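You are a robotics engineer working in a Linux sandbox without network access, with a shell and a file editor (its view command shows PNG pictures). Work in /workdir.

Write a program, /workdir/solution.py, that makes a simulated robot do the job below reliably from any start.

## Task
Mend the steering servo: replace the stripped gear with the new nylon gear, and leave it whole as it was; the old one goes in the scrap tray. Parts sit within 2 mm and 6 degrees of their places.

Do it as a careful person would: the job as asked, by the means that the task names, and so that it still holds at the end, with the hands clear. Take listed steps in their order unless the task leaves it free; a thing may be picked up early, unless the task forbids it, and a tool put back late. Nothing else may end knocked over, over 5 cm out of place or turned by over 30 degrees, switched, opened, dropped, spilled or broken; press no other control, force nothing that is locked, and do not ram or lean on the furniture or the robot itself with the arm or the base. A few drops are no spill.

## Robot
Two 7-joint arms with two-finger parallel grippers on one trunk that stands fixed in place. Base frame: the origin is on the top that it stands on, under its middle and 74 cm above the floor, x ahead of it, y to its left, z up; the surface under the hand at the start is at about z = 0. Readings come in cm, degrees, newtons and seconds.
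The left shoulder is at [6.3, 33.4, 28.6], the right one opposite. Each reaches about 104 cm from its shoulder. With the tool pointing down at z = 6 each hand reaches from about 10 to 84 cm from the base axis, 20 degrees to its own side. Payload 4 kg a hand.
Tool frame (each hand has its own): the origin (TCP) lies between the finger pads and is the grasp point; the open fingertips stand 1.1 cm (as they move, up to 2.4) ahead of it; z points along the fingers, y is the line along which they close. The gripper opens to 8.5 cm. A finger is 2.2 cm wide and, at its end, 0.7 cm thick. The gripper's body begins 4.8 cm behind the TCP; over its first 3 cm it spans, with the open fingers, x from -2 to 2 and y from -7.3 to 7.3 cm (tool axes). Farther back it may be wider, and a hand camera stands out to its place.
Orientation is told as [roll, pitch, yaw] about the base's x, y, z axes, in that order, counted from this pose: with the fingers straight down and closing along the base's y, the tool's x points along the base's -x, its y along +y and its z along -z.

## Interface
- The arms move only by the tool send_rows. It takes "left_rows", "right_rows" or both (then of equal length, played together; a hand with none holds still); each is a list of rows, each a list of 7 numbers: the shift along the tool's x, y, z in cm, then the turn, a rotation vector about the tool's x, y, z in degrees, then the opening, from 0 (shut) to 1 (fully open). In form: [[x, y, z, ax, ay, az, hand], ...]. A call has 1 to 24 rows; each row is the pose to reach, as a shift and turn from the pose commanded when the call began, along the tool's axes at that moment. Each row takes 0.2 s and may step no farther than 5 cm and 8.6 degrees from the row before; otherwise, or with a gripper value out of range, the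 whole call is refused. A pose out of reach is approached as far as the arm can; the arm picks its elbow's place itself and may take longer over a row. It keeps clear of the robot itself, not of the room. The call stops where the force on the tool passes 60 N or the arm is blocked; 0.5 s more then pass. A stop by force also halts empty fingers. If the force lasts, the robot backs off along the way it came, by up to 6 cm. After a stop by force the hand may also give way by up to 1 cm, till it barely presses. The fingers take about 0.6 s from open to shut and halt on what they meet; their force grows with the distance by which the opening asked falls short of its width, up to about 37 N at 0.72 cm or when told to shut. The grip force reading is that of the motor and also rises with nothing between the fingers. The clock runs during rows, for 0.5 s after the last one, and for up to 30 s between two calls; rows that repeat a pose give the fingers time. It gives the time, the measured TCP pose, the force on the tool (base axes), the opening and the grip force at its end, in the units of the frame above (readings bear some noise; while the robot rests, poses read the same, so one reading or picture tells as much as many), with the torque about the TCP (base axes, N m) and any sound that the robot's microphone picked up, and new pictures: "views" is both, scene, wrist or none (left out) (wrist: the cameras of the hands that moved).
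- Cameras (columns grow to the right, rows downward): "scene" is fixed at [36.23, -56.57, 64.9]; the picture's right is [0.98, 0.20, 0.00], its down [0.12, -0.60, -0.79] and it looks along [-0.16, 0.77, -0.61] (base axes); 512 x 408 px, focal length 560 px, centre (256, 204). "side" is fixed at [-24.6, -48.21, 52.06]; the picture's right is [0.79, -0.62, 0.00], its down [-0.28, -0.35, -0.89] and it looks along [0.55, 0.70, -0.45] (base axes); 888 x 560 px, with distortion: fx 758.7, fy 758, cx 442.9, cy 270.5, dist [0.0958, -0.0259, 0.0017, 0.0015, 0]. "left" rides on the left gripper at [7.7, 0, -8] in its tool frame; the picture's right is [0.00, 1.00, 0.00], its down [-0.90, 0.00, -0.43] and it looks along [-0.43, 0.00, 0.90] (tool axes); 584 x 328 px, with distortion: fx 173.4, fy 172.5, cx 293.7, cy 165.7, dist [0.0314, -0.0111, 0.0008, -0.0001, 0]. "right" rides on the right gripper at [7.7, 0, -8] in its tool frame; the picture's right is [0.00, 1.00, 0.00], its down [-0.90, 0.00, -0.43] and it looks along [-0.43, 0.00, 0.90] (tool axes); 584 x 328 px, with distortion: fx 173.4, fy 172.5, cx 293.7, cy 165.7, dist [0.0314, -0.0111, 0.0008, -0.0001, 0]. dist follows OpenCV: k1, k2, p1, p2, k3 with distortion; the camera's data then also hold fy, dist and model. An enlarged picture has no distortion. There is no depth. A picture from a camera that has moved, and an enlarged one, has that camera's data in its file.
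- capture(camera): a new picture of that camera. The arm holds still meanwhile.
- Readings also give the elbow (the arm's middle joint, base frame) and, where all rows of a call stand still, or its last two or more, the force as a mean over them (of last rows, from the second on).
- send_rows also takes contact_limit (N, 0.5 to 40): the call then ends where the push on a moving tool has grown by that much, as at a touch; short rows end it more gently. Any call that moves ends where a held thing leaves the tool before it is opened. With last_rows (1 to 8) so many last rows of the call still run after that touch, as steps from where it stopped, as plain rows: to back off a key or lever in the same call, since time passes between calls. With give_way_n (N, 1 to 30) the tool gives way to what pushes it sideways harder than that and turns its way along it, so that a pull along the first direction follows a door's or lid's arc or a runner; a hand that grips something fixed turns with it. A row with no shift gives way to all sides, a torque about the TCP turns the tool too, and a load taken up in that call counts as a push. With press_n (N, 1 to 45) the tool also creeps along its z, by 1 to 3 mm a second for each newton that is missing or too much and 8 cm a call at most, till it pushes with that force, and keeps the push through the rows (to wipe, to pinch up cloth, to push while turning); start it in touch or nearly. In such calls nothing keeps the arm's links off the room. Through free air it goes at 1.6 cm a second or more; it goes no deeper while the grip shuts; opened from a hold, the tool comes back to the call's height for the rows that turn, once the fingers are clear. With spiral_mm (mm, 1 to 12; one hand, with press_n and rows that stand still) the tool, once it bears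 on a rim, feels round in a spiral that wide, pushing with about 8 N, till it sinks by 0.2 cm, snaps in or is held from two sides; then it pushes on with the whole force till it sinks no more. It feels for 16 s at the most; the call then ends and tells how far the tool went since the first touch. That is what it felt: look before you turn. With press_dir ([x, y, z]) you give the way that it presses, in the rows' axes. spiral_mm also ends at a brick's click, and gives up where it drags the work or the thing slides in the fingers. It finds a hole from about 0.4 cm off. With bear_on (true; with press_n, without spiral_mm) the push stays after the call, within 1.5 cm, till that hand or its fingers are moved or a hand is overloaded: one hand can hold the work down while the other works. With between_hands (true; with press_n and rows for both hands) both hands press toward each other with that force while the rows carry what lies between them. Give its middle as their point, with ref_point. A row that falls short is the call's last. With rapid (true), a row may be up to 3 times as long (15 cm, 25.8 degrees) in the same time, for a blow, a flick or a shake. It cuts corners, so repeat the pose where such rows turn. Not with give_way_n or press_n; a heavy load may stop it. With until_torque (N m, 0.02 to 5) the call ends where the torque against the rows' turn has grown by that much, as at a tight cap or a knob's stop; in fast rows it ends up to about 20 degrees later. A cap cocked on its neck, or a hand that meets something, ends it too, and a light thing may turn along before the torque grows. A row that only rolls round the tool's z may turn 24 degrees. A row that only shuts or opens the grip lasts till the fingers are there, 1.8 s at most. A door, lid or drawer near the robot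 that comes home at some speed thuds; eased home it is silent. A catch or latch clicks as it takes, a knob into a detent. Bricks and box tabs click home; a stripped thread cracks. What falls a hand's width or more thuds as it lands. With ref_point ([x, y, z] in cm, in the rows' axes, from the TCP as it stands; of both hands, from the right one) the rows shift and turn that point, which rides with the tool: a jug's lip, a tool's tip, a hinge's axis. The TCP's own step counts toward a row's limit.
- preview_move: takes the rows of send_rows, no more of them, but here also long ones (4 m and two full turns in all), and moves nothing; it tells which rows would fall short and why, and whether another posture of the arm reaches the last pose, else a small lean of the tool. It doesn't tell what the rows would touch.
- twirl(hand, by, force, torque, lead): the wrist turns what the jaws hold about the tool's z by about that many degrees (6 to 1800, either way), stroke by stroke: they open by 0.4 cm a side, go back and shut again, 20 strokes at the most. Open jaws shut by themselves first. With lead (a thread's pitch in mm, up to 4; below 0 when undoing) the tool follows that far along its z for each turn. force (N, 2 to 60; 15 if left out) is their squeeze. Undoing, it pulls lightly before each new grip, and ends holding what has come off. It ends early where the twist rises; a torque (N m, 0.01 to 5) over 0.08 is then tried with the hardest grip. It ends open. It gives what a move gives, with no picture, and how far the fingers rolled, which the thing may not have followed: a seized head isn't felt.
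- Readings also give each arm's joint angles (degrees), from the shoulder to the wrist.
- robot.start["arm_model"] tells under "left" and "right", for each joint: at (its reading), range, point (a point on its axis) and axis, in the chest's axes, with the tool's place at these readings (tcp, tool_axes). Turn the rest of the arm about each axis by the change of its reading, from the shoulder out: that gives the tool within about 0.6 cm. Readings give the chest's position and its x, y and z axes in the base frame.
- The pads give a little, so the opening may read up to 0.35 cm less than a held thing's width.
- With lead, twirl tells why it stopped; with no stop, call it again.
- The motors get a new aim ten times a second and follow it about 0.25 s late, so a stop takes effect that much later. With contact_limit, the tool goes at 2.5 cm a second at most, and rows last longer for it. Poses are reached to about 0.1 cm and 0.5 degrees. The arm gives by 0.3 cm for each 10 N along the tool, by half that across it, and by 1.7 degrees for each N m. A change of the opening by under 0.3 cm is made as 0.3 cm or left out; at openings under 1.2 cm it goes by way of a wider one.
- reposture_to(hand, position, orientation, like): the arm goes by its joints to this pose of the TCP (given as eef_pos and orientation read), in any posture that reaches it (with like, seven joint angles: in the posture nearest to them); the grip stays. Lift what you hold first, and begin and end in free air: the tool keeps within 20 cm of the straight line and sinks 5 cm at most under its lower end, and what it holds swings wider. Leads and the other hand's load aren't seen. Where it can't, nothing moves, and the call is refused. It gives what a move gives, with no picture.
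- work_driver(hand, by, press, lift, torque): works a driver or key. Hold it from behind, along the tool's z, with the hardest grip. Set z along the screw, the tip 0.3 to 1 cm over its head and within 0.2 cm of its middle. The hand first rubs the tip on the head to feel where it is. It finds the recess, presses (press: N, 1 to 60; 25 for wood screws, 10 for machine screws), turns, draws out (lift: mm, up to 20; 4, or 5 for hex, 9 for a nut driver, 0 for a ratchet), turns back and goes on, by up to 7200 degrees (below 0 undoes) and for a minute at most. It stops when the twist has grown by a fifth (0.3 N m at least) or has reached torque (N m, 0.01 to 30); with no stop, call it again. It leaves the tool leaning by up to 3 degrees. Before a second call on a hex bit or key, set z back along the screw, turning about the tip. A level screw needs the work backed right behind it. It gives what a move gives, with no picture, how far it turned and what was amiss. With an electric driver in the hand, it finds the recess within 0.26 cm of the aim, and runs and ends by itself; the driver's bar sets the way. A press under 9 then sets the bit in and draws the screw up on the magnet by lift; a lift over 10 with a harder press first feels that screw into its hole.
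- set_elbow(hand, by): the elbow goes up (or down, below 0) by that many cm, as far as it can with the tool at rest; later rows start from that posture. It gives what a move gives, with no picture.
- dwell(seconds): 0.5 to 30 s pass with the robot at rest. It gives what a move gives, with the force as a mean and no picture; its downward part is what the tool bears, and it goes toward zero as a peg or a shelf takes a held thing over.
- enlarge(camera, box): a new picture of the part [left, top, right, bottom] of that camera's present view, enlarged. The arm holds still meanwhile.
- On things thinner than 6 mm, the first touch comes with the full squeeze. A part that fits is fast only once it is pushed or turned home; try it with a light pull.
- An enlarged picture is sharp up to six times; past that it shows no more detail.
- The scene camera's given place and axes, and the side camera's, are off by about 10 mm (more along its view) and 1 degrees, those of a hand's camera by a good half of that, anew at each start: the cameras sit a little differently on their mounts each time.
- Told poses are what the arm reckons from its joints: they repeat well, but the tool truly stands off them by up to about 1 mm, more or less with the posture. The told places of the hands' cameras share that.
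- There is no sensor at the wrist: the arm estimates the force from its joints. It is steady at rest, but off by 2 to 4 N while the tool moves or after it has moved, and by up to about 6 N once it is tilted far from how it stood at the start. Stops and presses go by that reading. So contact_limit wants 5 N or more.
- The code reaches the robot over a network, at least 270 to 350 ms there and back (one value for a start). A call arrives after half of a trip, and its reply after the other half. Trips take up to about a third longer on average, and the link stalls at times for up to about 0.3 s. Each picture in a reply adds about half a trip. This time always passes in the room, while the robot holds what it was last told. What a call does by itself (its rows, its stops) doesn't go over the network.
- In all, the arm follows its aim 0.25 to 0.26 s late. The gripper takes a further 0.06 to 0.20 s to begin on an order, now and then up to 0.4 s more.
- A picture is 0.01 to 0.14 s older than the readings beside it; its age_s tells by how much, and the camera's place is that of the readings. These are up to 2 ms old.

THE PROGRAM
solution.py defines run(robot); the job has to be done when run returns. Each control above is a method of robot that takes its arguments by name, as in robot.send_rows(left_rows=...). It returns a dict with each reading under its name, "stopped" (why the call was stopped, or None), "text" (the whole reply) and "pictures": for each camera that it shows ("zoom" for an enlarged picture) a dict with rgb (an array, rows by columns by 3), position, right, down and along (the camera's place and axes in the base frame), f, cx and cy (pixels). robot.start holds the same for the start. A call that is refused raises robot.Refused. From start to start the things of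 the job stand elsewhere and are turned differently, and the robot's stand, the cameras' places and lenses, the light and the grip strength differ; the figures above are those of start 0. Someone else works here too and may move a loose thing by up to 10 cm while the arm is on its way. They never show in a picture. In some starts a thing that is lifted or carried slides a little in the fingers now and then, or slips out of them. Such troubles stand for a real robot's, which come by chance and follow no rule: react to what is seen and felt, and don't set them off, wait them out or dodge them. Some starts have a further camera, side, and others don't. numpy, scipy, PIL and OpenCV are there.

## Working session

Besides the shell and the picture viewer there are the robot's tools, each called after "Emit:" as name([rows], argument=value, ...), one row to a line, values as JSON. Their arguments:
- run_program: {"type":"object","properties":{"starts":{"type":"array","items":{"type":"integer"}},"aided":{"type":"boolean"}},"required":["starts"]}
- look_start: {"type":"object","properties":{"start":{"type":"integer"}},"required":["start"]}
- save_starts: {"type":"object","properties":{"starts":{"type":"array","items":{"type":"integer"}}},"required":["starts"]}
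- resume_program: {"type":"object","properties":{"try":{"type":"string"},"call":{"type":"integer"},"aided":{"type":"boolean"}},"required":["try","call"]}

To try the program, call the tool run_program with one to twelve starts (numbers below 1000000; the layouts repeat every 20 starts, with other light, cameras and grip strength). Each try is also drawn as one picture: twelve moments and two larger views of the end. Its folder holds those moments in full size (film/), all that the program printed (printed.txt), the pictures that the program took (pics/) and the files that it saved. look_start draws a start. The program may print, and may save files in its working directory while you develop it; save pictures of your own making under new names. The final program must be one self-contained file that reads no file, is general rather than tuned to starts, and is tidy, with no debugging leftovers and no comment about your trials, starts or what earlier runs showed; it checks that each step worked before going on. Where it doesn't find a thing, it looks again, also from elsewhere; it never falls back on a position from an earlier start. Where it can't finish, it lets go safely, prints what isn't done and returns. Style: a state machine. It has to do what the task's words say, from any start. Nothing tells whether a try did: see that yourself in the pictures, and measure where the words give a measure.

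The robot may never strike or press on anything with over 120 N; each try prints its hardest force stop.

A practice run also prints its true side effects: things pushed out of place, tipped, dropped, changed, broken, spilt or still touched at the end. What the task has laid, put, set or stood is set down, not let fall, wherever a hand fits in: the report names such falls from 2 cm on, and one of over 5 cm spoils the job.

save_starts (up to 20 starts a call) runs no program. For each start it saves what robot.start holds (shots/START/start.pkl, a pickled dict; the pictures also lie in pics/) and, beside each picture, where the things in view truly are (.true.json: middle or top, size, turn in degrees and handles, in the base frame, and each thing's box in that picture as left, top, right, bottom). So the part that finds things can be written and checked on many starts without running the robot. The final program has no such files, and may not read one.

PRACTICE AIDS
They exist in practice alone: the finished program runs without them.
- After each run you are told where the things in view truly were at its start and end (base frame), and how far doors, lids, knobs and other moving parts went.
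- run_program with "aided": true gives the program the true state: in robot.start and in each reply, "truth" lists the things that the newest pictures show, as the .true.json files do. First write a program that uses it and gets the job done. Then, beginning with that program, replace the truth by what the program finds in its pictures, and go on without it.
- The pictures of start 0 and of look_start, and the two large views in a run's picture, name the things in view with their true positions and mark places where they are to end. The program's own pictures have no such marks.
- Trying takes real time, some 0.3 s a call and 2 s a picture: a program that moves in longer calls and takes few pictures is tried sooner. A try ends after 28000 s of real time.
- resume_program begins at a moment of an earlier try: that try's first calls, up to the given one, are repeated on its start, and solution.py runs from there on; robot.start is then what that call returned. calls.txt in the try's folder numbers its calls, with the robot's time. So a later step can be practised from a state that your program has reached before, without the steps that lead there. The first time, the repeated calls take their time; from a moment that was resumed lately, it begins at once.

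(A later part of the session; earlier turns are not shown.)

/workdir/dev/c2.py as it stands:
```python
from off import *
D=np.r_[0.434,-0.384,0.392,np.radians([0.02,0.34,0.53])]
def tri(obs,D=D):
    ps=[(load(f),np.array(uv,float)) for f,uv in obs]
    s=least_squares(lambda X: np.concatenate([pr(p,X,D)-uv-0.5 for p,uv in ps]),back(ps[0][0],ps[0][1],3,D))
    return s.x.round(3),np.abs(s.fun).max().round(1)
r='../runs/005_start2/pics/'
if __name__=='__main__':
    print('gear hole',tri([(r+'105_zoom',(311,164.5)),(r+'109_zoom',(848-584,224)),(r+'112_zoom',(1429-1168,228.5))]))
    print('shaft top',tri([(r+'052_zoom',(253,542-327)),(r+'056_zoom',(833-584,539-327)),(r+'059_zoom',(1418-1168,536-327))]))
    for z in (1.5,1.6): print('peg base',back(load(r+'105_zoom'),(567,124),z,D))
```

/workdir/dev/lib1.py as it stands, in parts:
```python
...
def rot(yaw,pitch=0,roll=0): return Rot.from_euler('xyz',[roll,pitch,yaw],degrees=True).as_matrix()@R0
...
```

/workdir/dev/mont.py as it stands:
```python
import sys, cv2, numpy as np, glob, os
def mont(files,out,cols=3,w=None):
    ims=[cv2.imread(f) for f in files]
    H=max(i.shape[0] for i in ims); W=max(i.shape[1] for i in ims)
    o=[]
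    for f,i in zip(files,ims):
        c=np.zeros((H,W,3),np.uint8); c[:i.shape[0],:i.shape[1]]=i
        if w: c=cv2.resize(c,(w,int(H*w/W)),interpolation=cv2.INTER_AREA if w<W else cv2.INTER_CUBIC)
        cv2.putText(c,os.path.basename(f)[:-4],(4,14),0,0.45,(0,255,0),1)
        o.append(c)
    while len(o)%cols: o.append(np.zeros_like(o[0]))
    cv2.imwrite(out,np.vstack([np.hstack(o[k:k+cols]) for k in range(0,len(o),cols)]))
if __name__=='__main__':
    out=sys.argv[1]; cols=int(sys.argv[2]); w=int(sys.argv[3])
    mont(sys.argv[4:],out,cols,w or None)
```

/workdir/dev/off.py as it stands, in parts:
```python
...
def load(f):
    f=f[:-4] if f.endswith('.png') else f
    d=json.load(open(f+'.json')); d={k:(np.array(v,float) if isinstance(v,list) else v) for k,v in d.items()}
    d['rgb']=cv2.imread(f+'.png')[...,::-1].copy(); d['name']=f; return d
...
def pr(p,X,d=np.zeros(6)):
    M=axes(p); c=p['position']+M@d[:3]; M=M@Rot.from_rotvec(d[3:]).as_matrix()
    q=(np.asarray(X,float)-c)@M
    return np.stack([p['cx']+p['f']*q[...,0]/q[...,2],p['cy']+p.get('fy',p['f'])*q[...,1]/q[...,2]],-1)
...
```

Emit:
resume_program(try="007_start2", call=111, aided=true)

```text
start 2: the program ran to its end; ended at 271 s after 61 calls; force stops 0; side effects: none; picture: runs/008_start2/film.png
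truly, at the start (base frame, cm): steering servo middle [39.9, 14.8, 4.2], turned -132.0 degrees; nylon gear middle [30.4, 4.8, 1.9], turned 139.0 degrees; gear cover middle [40.0, 14.9, 6.5], turned -132.0 degrees; blue servo horn middle [38.7, 13.5, 8.5], turned -132.0 degrees; scrap tray top [23.0, -3.4, 1.5], turned -162.0 degrees; leaflet middle [49.5, -11.4, 13.3], turned -137.0 degrees; teal club t-shirt middle [69.5, 43.9, 4.3], its own corners (two of the hem, then the upper outer ends) [[77.9, 53.2, 0.9], [69.2, 41.3, 0.2], [69.0, 58.2, 0.3], [79.7, 45.3, 0.1]], the middle of its top edge [58.3, 36.7, 1.1], 13% lying open; scrap tray middle [23.0, -3.4, 2.4], turned -162.0 degrees; repair board middle [36.0, 10.3, 1.4], turned -129.0 degrees
truly, at the end (base frame, cm): steering servo middle [39.7, 14.7, 4.2], turned -133.0 degrees; brass gear middle [40.8, 15.9, 6.0], turned -132.0 degrees; nylon gear middle [39.7, 14.7, 6.3], turned 138.0 degrees; output gear middle [38.5, 13.4, 7.1], turned -132.0 degrees; gear cover middle [39.9, 14.8, 6.6], turned -133.0 degrees; blue servo horn middle [38.5, 13.4, 8.5], turned -133.0 degrees; stripped gear middle [23.1, -3.3, 2.3], turned -132.0 degrees; scrap tray top [23.0, -3.4, 1.5], turned -162.0 degrees; repair board middle [36.0, 10.3, 1.4], turned -129.0 degrees; scrap tray middle [23.0, -3.4, 2.4], turned -162.0 degrees; leaflet middle [49.5, -11.4, 13.3], turned -137.0 degrees; teal club t-shirt middle [69.5, 43.9, 4.3], its own corners (two of the hem, then the upper outer ends) [[77.9, 53.2, 0.9], [69.2, 41.3, 0.2], [69.0, 58.2, 0.3], [79.7, 45.3, 0.1]], the middle of its top edge [58.3, 36.7, 1.1], 13% lying open
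1.4, 1.5] w 2.6 32.6
    steering servo [39.7, 14.7, 4.2] -133.0 0 [1.1, 7.3]
    brass gear [40.8, 15.9, 6.0] -132.0 0 [5.5, 6.5]
    nylon gear [39.7, 14.7, 6.3] 138.0 0 [5.5, 7.1]
    output gear [38.6, 13.5, 7.1] -131.0 0 [5.5, 8.8]
    gear cover [39.9, 14.8, 6.6] -133.0 0 [5.3, 7.8]
    blue servo horn [38.6, 13.5, 12.0] -132.0 1 [11.3, 12.7]
    stripped gear [23.1, -3.3, 2.3] -132.0 0 [1.5, 3.1]
 t 254.9 p [38.49, 13.35, 11.84] o [0.1, 0.2, -132.6] e [-0.04, 0.01, -0.06] [0.1, -0.2, 0.1] F [0.2, 0.0, 1.6] w 2.6 33.0
horn touch t 258.1 p [38.51, 13.32, 11.31] o [0.1, 0.1, -132.5] e [0.0, 0.0, 0.0] [0.0, 0.0, 0.0] F [-0.1, 0.5, 1.4] w 2.6 32.6
      ["stopped in row 11 (right hand): the force on the tool changed by as much as was asked; the commanded pose now lies on the row's line, as far along as the tool got"]
    steering servo [39.7, 14.7, 4.2] -133.0 0 [1.1, 7.3]
    brass gear [40.8, 15.9, 6.0] -132.0 0 [5.5, 6.5]
    nylon gear [39.7, 14.7, 6.3] 138.0 0 [5.5, 7.1]
    output gear [38.6, 13.5, 7.1] -131.0 1 [5.5, 8.8]
    gear cover [39.9, 14.8, 6.6] -133.0 0 [5.3, 7.8]
    blue servo horn [38.7, 13.5, 9.4] -132.0 1 [8.7, 10.1]
    stripped gear [23.1, -3.3, 2.3] -132.0 0 [1.5, 3.1]
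press t 259.9 p [38.52, 13.33, 11.31] o [0.1, 0.2, -132.6] e [0.01, 0.01, 0.12] [0.1, -0.1, -0.1] F [-0.2, 0.5, 3.0] w 2.6 32.9
press t 261.1 p [38.49, 13.33, 11.02] o [0.1, 0.2, -132.6] e [-0.02, 0.01, -0.05] [0.1, -0.1, -0.1] F [0.0, 0.8, 0.9] w 2.6 33.2
press t 262.3 p [38.5, 13.31, 10.92] o [0.1, 0.2, -132.6] e [-0.01, -0.01, -0.03] [0.1, -0.1, -0.1] F [-0.1, 0.5, 1.0] w 2.6 33.0
press t 263.6 p [38.52, 13.31, 10.81] o [0.1, 0.2, -132.6] e [0.01, -0.01, -0.02] [0.1, -0.1, -0.1] F [-0.4, -0.3, 1.2] w 2.6 32.9
press t 264.8 p [38.5, 13.3, 10.71] o [0.1, 0.2, -132.6] e [-0.01, -0.02, -0.0] [0.1, -0.1, -0.1] F [0.1, -0.2, 1.8] w 2.6 33.1
press t 266.1 p [38.48, 13.27, 10.63] o [0.1, 0.2, -132.6] e [-0.03, -0.05, 0.04] [0.1, -0.1, -0.1] F [-0.6, 0.1, 1.8] w 2.6 33.0
 t 267.4 p [38.49, 13.27, 11.11] o [0.1, 0.2, -132.5] e [-0.02, -0.05, 0.02] [0.1, -0.1, -0.0] F [-0.3, -0.2, 2.3] w 2.6 33.3
    steering servo [39.7, 14.7, 4.2] -133.0 0 [1.1, 7.3]
    brass gear [40.8, 15.9, 6.0] -132.0 0 [5.5, 6.5]
    nylon gear [39.7, 14.7, 6.3] 138.0 0 [5.5, 7.1]
    output gear [38.5, 13.4, 7.1] -132.0 0 [5.5, 8.8]
    gear cover [39.9, 14.8, 6.6] -133.0 0 [5.3, 7.8]
    blue servo horn [38.5, 13.4, 8.5] -133.0 0 [7.9, 9.2]
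    stripped gear [23.1, -3.3, 2.3] -132.0 0 [1.5, 3.1]
```

```bash
cd /workdir; cut -c1-170 runs/008_start2/printed.txt | grep -v "^    [bns]" | grep -v "stopped in"| head -40; ls runs/008_start2/pics/*.png | xargs -n1 basename | tr '\n' ' ';  python3 dev/mont.py dev/a.png 4 470 $(ls runs/008_start2/pics/*zoom.png | tail -9)
```

```text
 t 189.7 p [26.23, 3.94, 4.71] o [0.0, 0.0, -132.7] e [0.02, 0.0, -0.04] [-0.0, 0.0, -0.1] F [-0.4, -1.0, 2.0] w 3.37 0.0
grip out t 191.2 p [26.22, 3.96, 4.75] o [-0.1, 0.1, -132.7] e [0.01, 0.02, 0.0] [0.1, 0.0, -0.1] F [-0.4, -0.8, 2.3] w 2.29 31.8
 t 198.7 p [38.57, 13.39, 12.04] o [0.0, 0.0, -132.8] e [0.04, 0.05, 0.04] [-0.0, 0.0, -0.2] F [0.4, -0.2, 1.0] w 2.29 31.8
 t 201.0 p [38.56, 13.35, 10.18] o [0.0, 0.1, -132.7] e [0.03, 0.01, -0.02] [0.1, -0.1, -0.1] F [-1.0, -0.7, 1.2] w 2.29 31.6
on pin t 206.1 p [38.54, 13.4, 8.57] o [-0.1, 0.1, -132.7] e [0.01, 0.06, 0.37] [0.1, 0.0, -0.1] F [-0.8, -1.1, 6.3] w 2.29 31.5
    output gear [38.6, 13.4, 7.1] -131.0 0 [5.5, 8.8]
    gear cover [48.3, 24.1, 2.4] -132.0 0 [1.1, 3.6]
 t 214.3 p [48.32, 24.06, 3.89] o [-0.1, 0.0, -132.7] e [0.02, 0.0, -0.01] [0.1, 0.1, -0.1] F [-0.3, -1.2, 2.0] w 5.04 0.0
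grip cover t 215.7 p [48.33, 24.06, 3.92] o [-0.1, 0.0, -132.7] e [0.03, 0.0, 0.02] [0.1, 0.1, -0.1] F [-0.8, -1.2, 2.9] w 3.52 29.7
 t 220.5 p [39.86, 14.78, 13.04] o [0.0, 0.0, -132.7] e [0.01, 0.0, 0.04] [-0.0, 0.0, -0.1] F [0.2, -0.3, 1.6] w 3.52 29.5
    output gear [38.6, 13.4, 7.1] -131.0 0 [5.5, 8.8]
    gear cover [39.9, 14.8, 11.5] -133.0 0 [10.2, 12.7]
 t 223.1 p [39.89, 14.78, 11.8] o [0.0, 0.0, -132.7] e [0.04, 0.0, 0.0] [-0.0, 0.0, -0.1] F [0.1, -1.0, 2.0] w 3.52 29.2
cover touch t 230.3 p [39.9, 14.81, 8.46] o [0.0, 0.0, -132.7] e [0.0, 0.0, 0.0] [0.0, 0.0, 0.0] F [-0.8, -1.1, 2.2] w 3.48 29.5
    output gear [38.6, 13.4, 7.1] -131.0 0 [5.5, 8.8]
    gear cover [39.9, 14.9, 6.9] -133.0 0 [5.6, 8.1]
press t 232.5 p [39.9, 14.81, 8.45] o [0.0, 0.0, -132.7] e [0.0, 0.0, 0.11] [0.0, 0.0, 0.0] F [-1.1, -1.5, 4.1] w 3.48 29.1
press t 233.7 p [39.91, 14.82, 8.45] o [-0.1, -0.1, -132.7] e [0.01, 0.01, 0.23] [-0.0, 0.1, -0.0] F [-1.2, -1.7, 5.9] w 3.48 29.3
press t 234.9 p [39.91, 14.84, 8.45] o [-0.1, -0.1, -132.7] e [0.01, 0.03, 0.35] [-0.0, 0.1, -0.0] F [-1.5, -2.1, 7.4] w 3.48 29.5
press t 236.3 p [39.93, 14.86, 8.44] o [-0.1, -0.2, -132.7] e [0.03, 0.05, 0.46] [-0.1, 0.2, -0.0] F [-2.0, -2.6, 10.5] w 3.48 29.2
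press t 237.5 p [39.94, 14.86, 8.44] o [-0.1, -0.2, -132.7] e [0.04, 0.05, 0.58] [-0.1, 0.2, -0.0] F [-2.2, -2.0, 11.9] w 3.48 29.1
press t 238.7 p [39.91, 14.85, 8.3] o [-0.1, -0.1, -132.7] e [0.01, 0.04, 0.56] [-0.0, 0.1, -0.0] F [-0.8, -2.1, 11.7] w 3.48 29.2
 t 239.9 p [39.88, 14.84, 8.36] o [-0.1, -0.1, -132.7] e [-0.02, 0.03, 0.12] [-0.0, 0.1, -0.0] F [-0.2, -1.7, 4.6] w 3.48 28.8
    output gear [38.6, 13.5, 7.1] -131.0 0 [5.5, 8.8]
    gear cover [39.8, 14.8, 6.6] -133.0 0 [5.3, 7.8]
 t 247.1 p [35.39, 20.5, 3.91] o [0.2, 0.0, -132.6] e [-0.16, 0.05, 0.11] [-0.1, -0.1, 0.1] F [-2.0, 2.1, 4.9] w 3.56 0.1
grip horn t 248.4 p [35.51, 20.39, 3.76] o [0.3, 0.0, -132.6] e [-0.04, -0.06, -0.04] [-0.2, -0.2, 0.1] F [-0.5, -0.4, 3.6] w 2.6 33.1
 t 251.9 p [38.42, 13.27, 13.97] o [0.1, 0.2, -132.6] e [-0.11, -0.07, -0.03] [0.1, -0.2, 0.1] F [-1.0, -1.4, 1.5] w 2.6 32.6
    output gear [38.6, 13.5, 7.1] -131.0 0 [5.5, 8.8]
    gear cover [39.9, 14.8, 6.6] -133.0 0 [5.3, 7.8]
 t 254.9 p [38.49, 13.35, 11.84] o [0.1, 0.2, -132.6] e [-0.04, 0.01, -0.06] [0.1, -0.2, 0.1] F [0.2, 0.0, 1.6] w 2.6 33.0
horn touch t 258.1 p [38.51, 13.32, 11.31] o [0.1, 0.1, -132.5] e [0.0, 0.0, 0.0] [0.0, 0.0, 0.0] F [-0.1, 0.5, 1.4] w 2.6 32.6
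    output gear [38.6, 13.5, 7.1] -131.0 1 [5.5, 8.8]
    gear cover [39.9, 14.8, 6.6] -133.0 0 [5.3, 7.8]
press t 259.9 p [38.52, 13.33, 11.31] o [0.1, 0.2, -132.6] e [0.01, 0.01, 0.12] [0.1, -0.1, -0.1] F [-0.2, 0.5, 3.0] w 2.6 32.9
press t 261.1 p [38.49, 13.33, 11.02] o [0.1, 0.2, -132.6] e [-0.02, 0.01, -0.05] [0.1, -0.1, -0.1] F [0.0, 0.8, 0.9] w 2.6 33.2
press t 262.3 p [38.5, 13.31, 10.92] o [0.1, 0.2, -132.6] e [-0.01, -0.01, -0.03] [0.1, -0.1, -0.1] F [-0.1, 0.5, 1.0] w 2.6 33.0
press t 263.6 p [38.52, 13.31, 10.81] o [0.1, 0.2, -132.6] e [0.01, -0.01, -0.02] [0.1, -0.1, -0.1] F [-0.4, -0.3, 1.2] w 2.6 32.9
press t 264.8 p [38.5, 13.3, 10.71] o [0.1, 0.2, -132.6] e [-0.01, -0.02, -0.0] [0.1, -0.1, -0.1] F [0.1, -0.2, 1.8] w 2.6 33.1
press t 266.1 p [38.48, 13.27, 10.63] o [0.1, 0.2, -132.6] e [-0.03, -0.05, 0.04] [0.1, -0.1, -0.1] F [-0.6, 0.1, 1.8] w 2.6 33.0
144_zoom.png 150_zoom.png 156_zoom.png 157_scene.png 161_zoom.png 164_zoom.png 165_scene.png 169_zoom.png 170_scene.png 180_zoom.png 181_scene.png 187_zoom.png 188_scene.png 191_scene.png 201_zoom.png 202_scene.png 
```

View /workdir/dev/a.png

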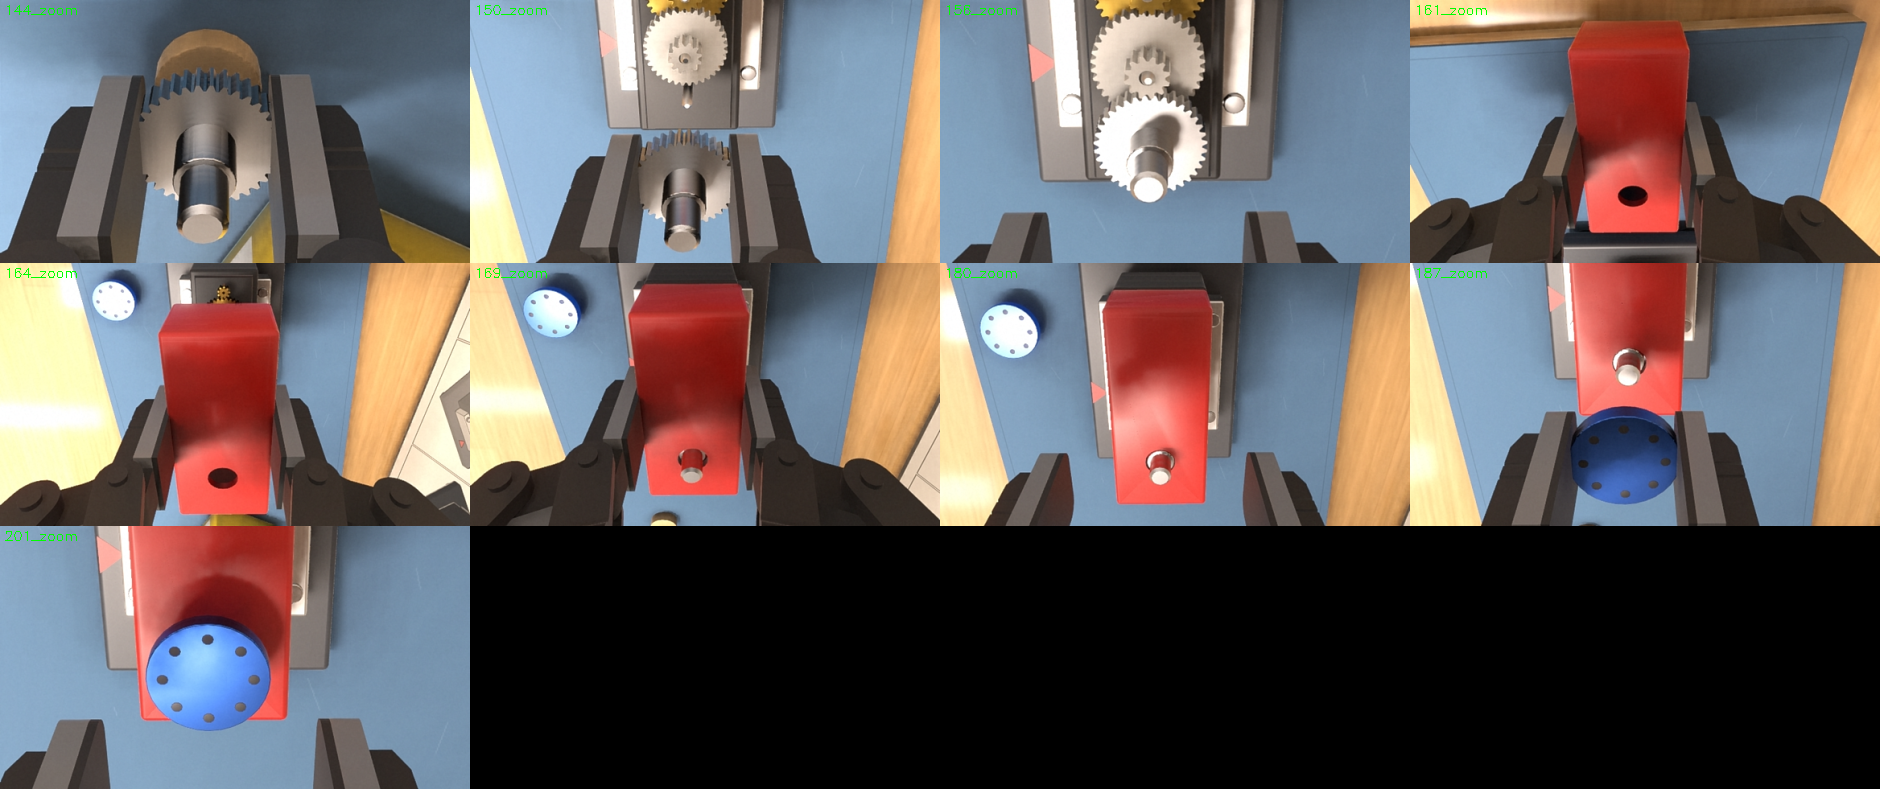

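```bash
cd /workdir/dev; cat >> off.py <<'EOF'
def rect(p,c,z,yaw,size,s,D):
    w,h=size; u=np.array([np.cos(np.radians(yaw)),np.sin(np.radians(yaw)),0]); v=np.array([-u[1],u[0],0])
    a,b=np.meshgrid((np.arange(int(w*s))+.5)/s-w/2,h/2-(np.arange(int(h*s))+.5)/s)
    X=np.array([c[0],c[1],z])+a[...,None]*u+b[...,None]*v
    uv=(pr(p,X,D)-0.5).astype(np.float32)
    return cv2.remap(p['rgb'],uv[...,0],uv[...,1],cv2.INTER_CUBIC)
def grid(im,s,step=1.0):
    im=im.copy(); h,w=im.shape[:2]
    for k in np.arange(-20,20,step):
        x=int(round(w/2+k*s)); y=int(round(h/2+k*s))
        if 0<=x<w: im[::6,x]=(0,255,0)
        if 0<=y<h: im[y,::6]=(0,255,0)
    return im
EOF
cat > c4.py <<'EOF'
from c2 import *
# pixel convention
for a,b in ((10,11),(13,14),(17,18),(20,21),(24,25),(28,29),(31,32)):
    o=[]
    for k in (a,b):
        p=load(f'../runs/005_start2/pics/{k:03d}_zoom'); o.append(p)
    A,B=o; k=A['f']/B['f']
    M=np.array([[1/k,0,B['cx']-A['cx']/k+0.5/k-0.5],[0,1/k,B['cy']-A['cy']/k+0.5/k-0.5]])
    W=cv2.warpAffine(B['rgb'],M,(584,327),flags=cv2.WARP_INVERSE_MAP|cv2.INTER_CUBIC)
    g=lambda x: cv2.GaussianBlur(x.astype(np.float32)[...,0],(0,0),2)
    _,w=cv2.findTransformECC(g(A['rgb']),g(W),np.eye(2,3,dtype=np.float32),cv2.MOTION_AFFINE)
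    print(round(k,2),(w@[292,163,1]-[292,163]).round(2),w[0,0].round(4),w[1,1].round(4))
p=load('../runs/005_start2/pics/109_zoom'); c=[30.356,4.792]
ims=[grid(rect(p,c,z,139,(2.6,2.6),200,D),200,.5) for z in (2.15,2.7)]
p=load('../runs/007_start2/pics/088_zoom')
ims+=[grid(rect(p,[26.21,3.94],z,-131,(2.6,2.6),200,D),200,.5) for z in (3.2,)]
cv2.imwrite('a.png',np.hstack(ims)[...,::-1])
EOF
python3 c4.py
```

```text
1.5 [ 1.   -8.15] 1.0028 0.817
2.38 [ 0.12 -0.52] 0.9976 0.9932
2.42 [0.41 0.72] 1.0009 0.9982
2.38 [-0.4  -0.21] 1.0001 1.0002
2.37 [0.15 0.44] 0.9995 0.9988
2.4 [ 0.14 -0.87] 0.9969 0.9989
2.42 [ 0.41 -0.35] 0.9997 0.998
```

View /workdir/dev/a.png

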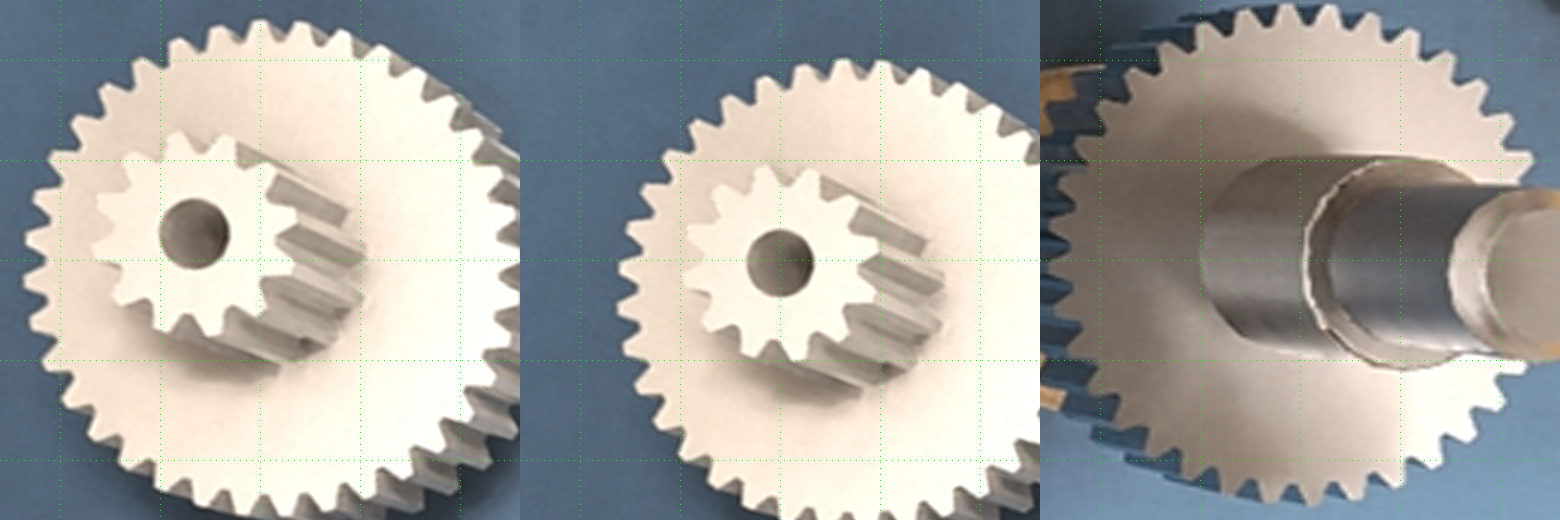

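```bash
mkdir -p /workdir/src; cd /workdir/src; cat > 10_geometry.py <<'EOF'
import cv2
import numpy as np
from scipy.optimize import least_squares
from scipy.spatial.transform import Rotation

# ---------------------------------------------------------------------------
# Geometry (cm and degrees, base frame)
# ---------------------------------------------------------------------------

UP = np.array([0.0, 0.0, 1.0])
POINTING_DOWN = np.diag([-1.0, 1.0, -1.0])


def vec(*values):
    return np.array(values, float)


def norm(v):
    return np.linalg.norm(v, axis=-1)


def unit(v):
    return v / np.maximum(norm(v), 1e-9)[..., None]


def wrap(angle, period=360.0):
    return (angle + period / 2) % period - period / 2


def heading(angle):
    a = np.radians(angle)
    return np.stack([np.cos(a), np.sin(a), 0.0 * a], -1)


def bearing(v):
    return np.degrees(np.arctan2(v[1], v[0]))


def turn(rotation_vector):
    return Rotation.from_rotvec(rotation_vector, degrees=True).as_matrix()


def turn_vector(matrix):
    return Rotation.from_matrix(matrix).as_rotvec(degrees=True)


def at_height(point, z):
    return vec(point[0], point[1], z)


class Pose:
    """A rigid placement.  Its rotation is a yaw about z followed by a lean."""

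    def __init__(self, pos=(0, 0, 0), rot=None):
        self.pos = np.array(pos, float)
        self.rot = np.eye(3) if rot is None else rot

    @classmethod
    def of(cls, pos, yaw=0.0, lean=(0, 0, 0)):
        return cls(pos, turn(lean) @ turn(yaw * UP))

    def __matmul__(self, other):
        return Pose(self.out(other.pos), self.rot @ other.rot)

    def inverse(self):
        return Pose(-self.pos @ self.rot, self.rot.T)

    def out(self, points):
        return np.asarray(points, float) @ self.rot.T + self.pos

    def into(self, points):
        return (np.asarray(points, float) - self.pos) @ self.rot

    def shifted(self, shift):
        return Pose(self.pos + shift, self.rot)

    def spun(self, angle):
        return Pose(self.pos, self.rot @ turn(angle * UP))

    @property
    def axis(self):
        return self.rot[:, 2]

    @property
    def tilt(self):
        return np.degrees(np.arccos(np.clip(self.axis[2], -1, 1)))

    @property
    def lean(self):
        hinge = np.cross(UP, self.axis)
        return (unit(hinge) if norm(hinge) > 1e-8 else vec(1, 0, 0)) * self.tilt

    @property
    def yaw(self):
        return bearing((turn(-self.lean) @ self.rot)[:, 0])


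class Block:
    """An upright box, or with one half width a cylinder, in some frame."""

    def __init__(self, half, low, high, centre=(0, 0)):
        self.round = np.isscalar(half)
        self.half = vec(*np.broadcast_to(half, 2), (high - low) / 2)
        self.centre = vec(*centre, (high + low) / 2)

    def distance(self, points):
        q = np.abs(points - self.centre)
        if self.round:
            q = np.stack([norm(q[..., :2]), q[..., 2]], -1) - self.half[1:]
        else:
            q = q - self.half
        return norm(np.maximum(q, 0)) + np.minimum(q.max(-1), 0)

    def hides(self, points, eye):
        """Which of the lines from the points to the eye pass through the block."""
        start, way = points - self.centre, eye - points
        way = np.where(np.abs(way) < 1e-9, 1e-9, way)
        a, b = (-self.half - start) / way, (self.half - start) / way
        enter = np.maximum(np.minimum(a, b).max(-1), 0)
        leave = np.minimum(np.maximum(a, b).min(-1), 1)
        hit = enter < leave
        if self.round:
            s, w = start[:, :2], way[:, :2]
            nearest = np.minimum(np.maximum(-(s * w).sum(-1) / (w * w).sum(-1), enter), leave)
            hit &= norm(s + nearest[:, None] * w) < self.half[0]
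        return hit


EOF
cd ../dev; cat > c5.py <<'EOF'
from c2 import *
def prof(f,c,zs,rs,Ns):
    p=load(f); best=[]
    th=np.linspace(0,2*np.pi,720,endpoint=False)
    for z in zs:
      for r in rs:
        X=np.stack([c[0]+r*np.cos(th),c[1]+r*np.sin(th),0*th+z],1); uv=(pr(p,X,D)-.5).astype(np.float32)
        v=cv2.remap(p['rgb'].astype(np.float32).mean(2),uv[:,0:1],uv[:,1:2],cv2.INTER_LINEAR).ravel()
        F=np.abs(np.fft.rfft(v))/360
        n=Ns[np.argmax(F[Ns])]; best.append((F[n].round(1),n,round(z,2),round(r,2)))
    print(sorted(best)[::-1][:4])
A=np.arange
prof('../runs/005_start2/pics/109_zoom',[30.356,4.792],A(2.0,2.3,.02),A(1.0,1.2,.02),A(25,50))
prof('../runs/007_start2/pics/088_zoom',[26.21,3.94],A(3.0,3.4,.02),A(1.0,1.2,.02),A(25,50))
prof('../runs/007_start2/pics/114_zoom',[40.828,15.837],A(5.8,6.1,.02),A(1.0,1.2,.02),A(25,50))
prof('../runs/007_start2/pics/114_zoom',[41.909,16.954],A(5.8,6.1,.02),A(.2,.36,.02),A(6,14))
c=[39.695,14.572]; ims=[]
for f,z in (('112',1.65),('115',1.65),('119',1.65),('112',2.7),('115',2.7),('119',5.45)):
    ims.append(grid(rect(load(f'../runs/007_start2/pics/{f}_zoom'),c,z,-132.2,(13,8.4),48,D),48))
cv2.imwrite('a.png',np.vstack([np.hstack(ims[:3]),np.hstack(ims[3:])])[...,::-1])
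r='../runs/007_start2/pics/'
k=584/470
print('pin3',tri([(r+'111_zoom',((676-470)*k,(780-526)*k)),(r+'114_zoom',((1533-1410)*k,(733-526)*k)),(r+'118_zoom',((762-470)*k,(997-789)*k))]))
print('screw',tri([(r+'111_zoom',((581-470)*k,(713-526)*k)),(r+'114_zoom',((1477-1410)*k,(567-526)*k))]))
print('screw',tri([(r+'111_zoom',((777-470)*k,(711-526)*k)),(r+'118_zoom',((820-470)*k,(833-789)*k))]))
print('tri tip',tri([(r+'111_zoom',((560-470)*k,(660-526)*k)),(r+'115_zoom',((163)*k,(873-789)*k))]))
EOF
python3 c5.py
```

```text
[(np.float32(62.7), np.int64(36), np.float64(2.04), np.float64(1.18)), (np.float32(61.5), np.int64(36), np.float64(2.02), np.float64(1.18)), (np.float32(57.5), np.int64(36), np.float64(2.06), np.float64(1.18)), (np.float32(53.4), np.int64(36), np.float64(2.0), np.float64(1.18))]
[(np.float32(30.1), np.int64(36), np.float64(3.2), np.float64(1.18)), (np.float32(29.5), np.int64(36), np.float64(3.22), np.float64(1.18)), (np.float32(26.5), np.int64(35), np.float64(3.28), np.float64(1.18)), (np.float32(26.2), np.int64(36), np.float64(3.18), np.float64(1.18))]
[(np.float32(49.9), np.int64(36), np.float64(5.86), np.float64(1.18)), (np.float32(49.0), np.int64(36), np.float64(5.88), np.float64(1.18)), (np.float32(46.1), np.int64(36), np.float64(5.84), np.float64(1.18)), (np.float32(43.7), np.int64(36), np.float64(5.9), np.float64(1.18))]
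[(np.float32(54.3), np.int64(9), np.float64(5.9), np.float64(0.26)), (np.float32(54.2), np.int64(9), np.float64(5.88), np.float64(0.26)), (np.float32(53.4), np.int64(9), np.float64(5.9), np.float64(0.28)), (np.float32(52.9), np.int64(9), np.float64(5.88), np.float64(0.28))]
pin3 (array([38.541, 13.329,  6.822]), np.float64(0.9))
screw (array([36.416, 14.308,  3.444]), np.float64(0.7))
screw (array([39.695, 11.326,  3.44 ]), np.float64(0.2))
tri tip (array([36.47 , 15.214,  2.285]), np.float64(3.2))
```

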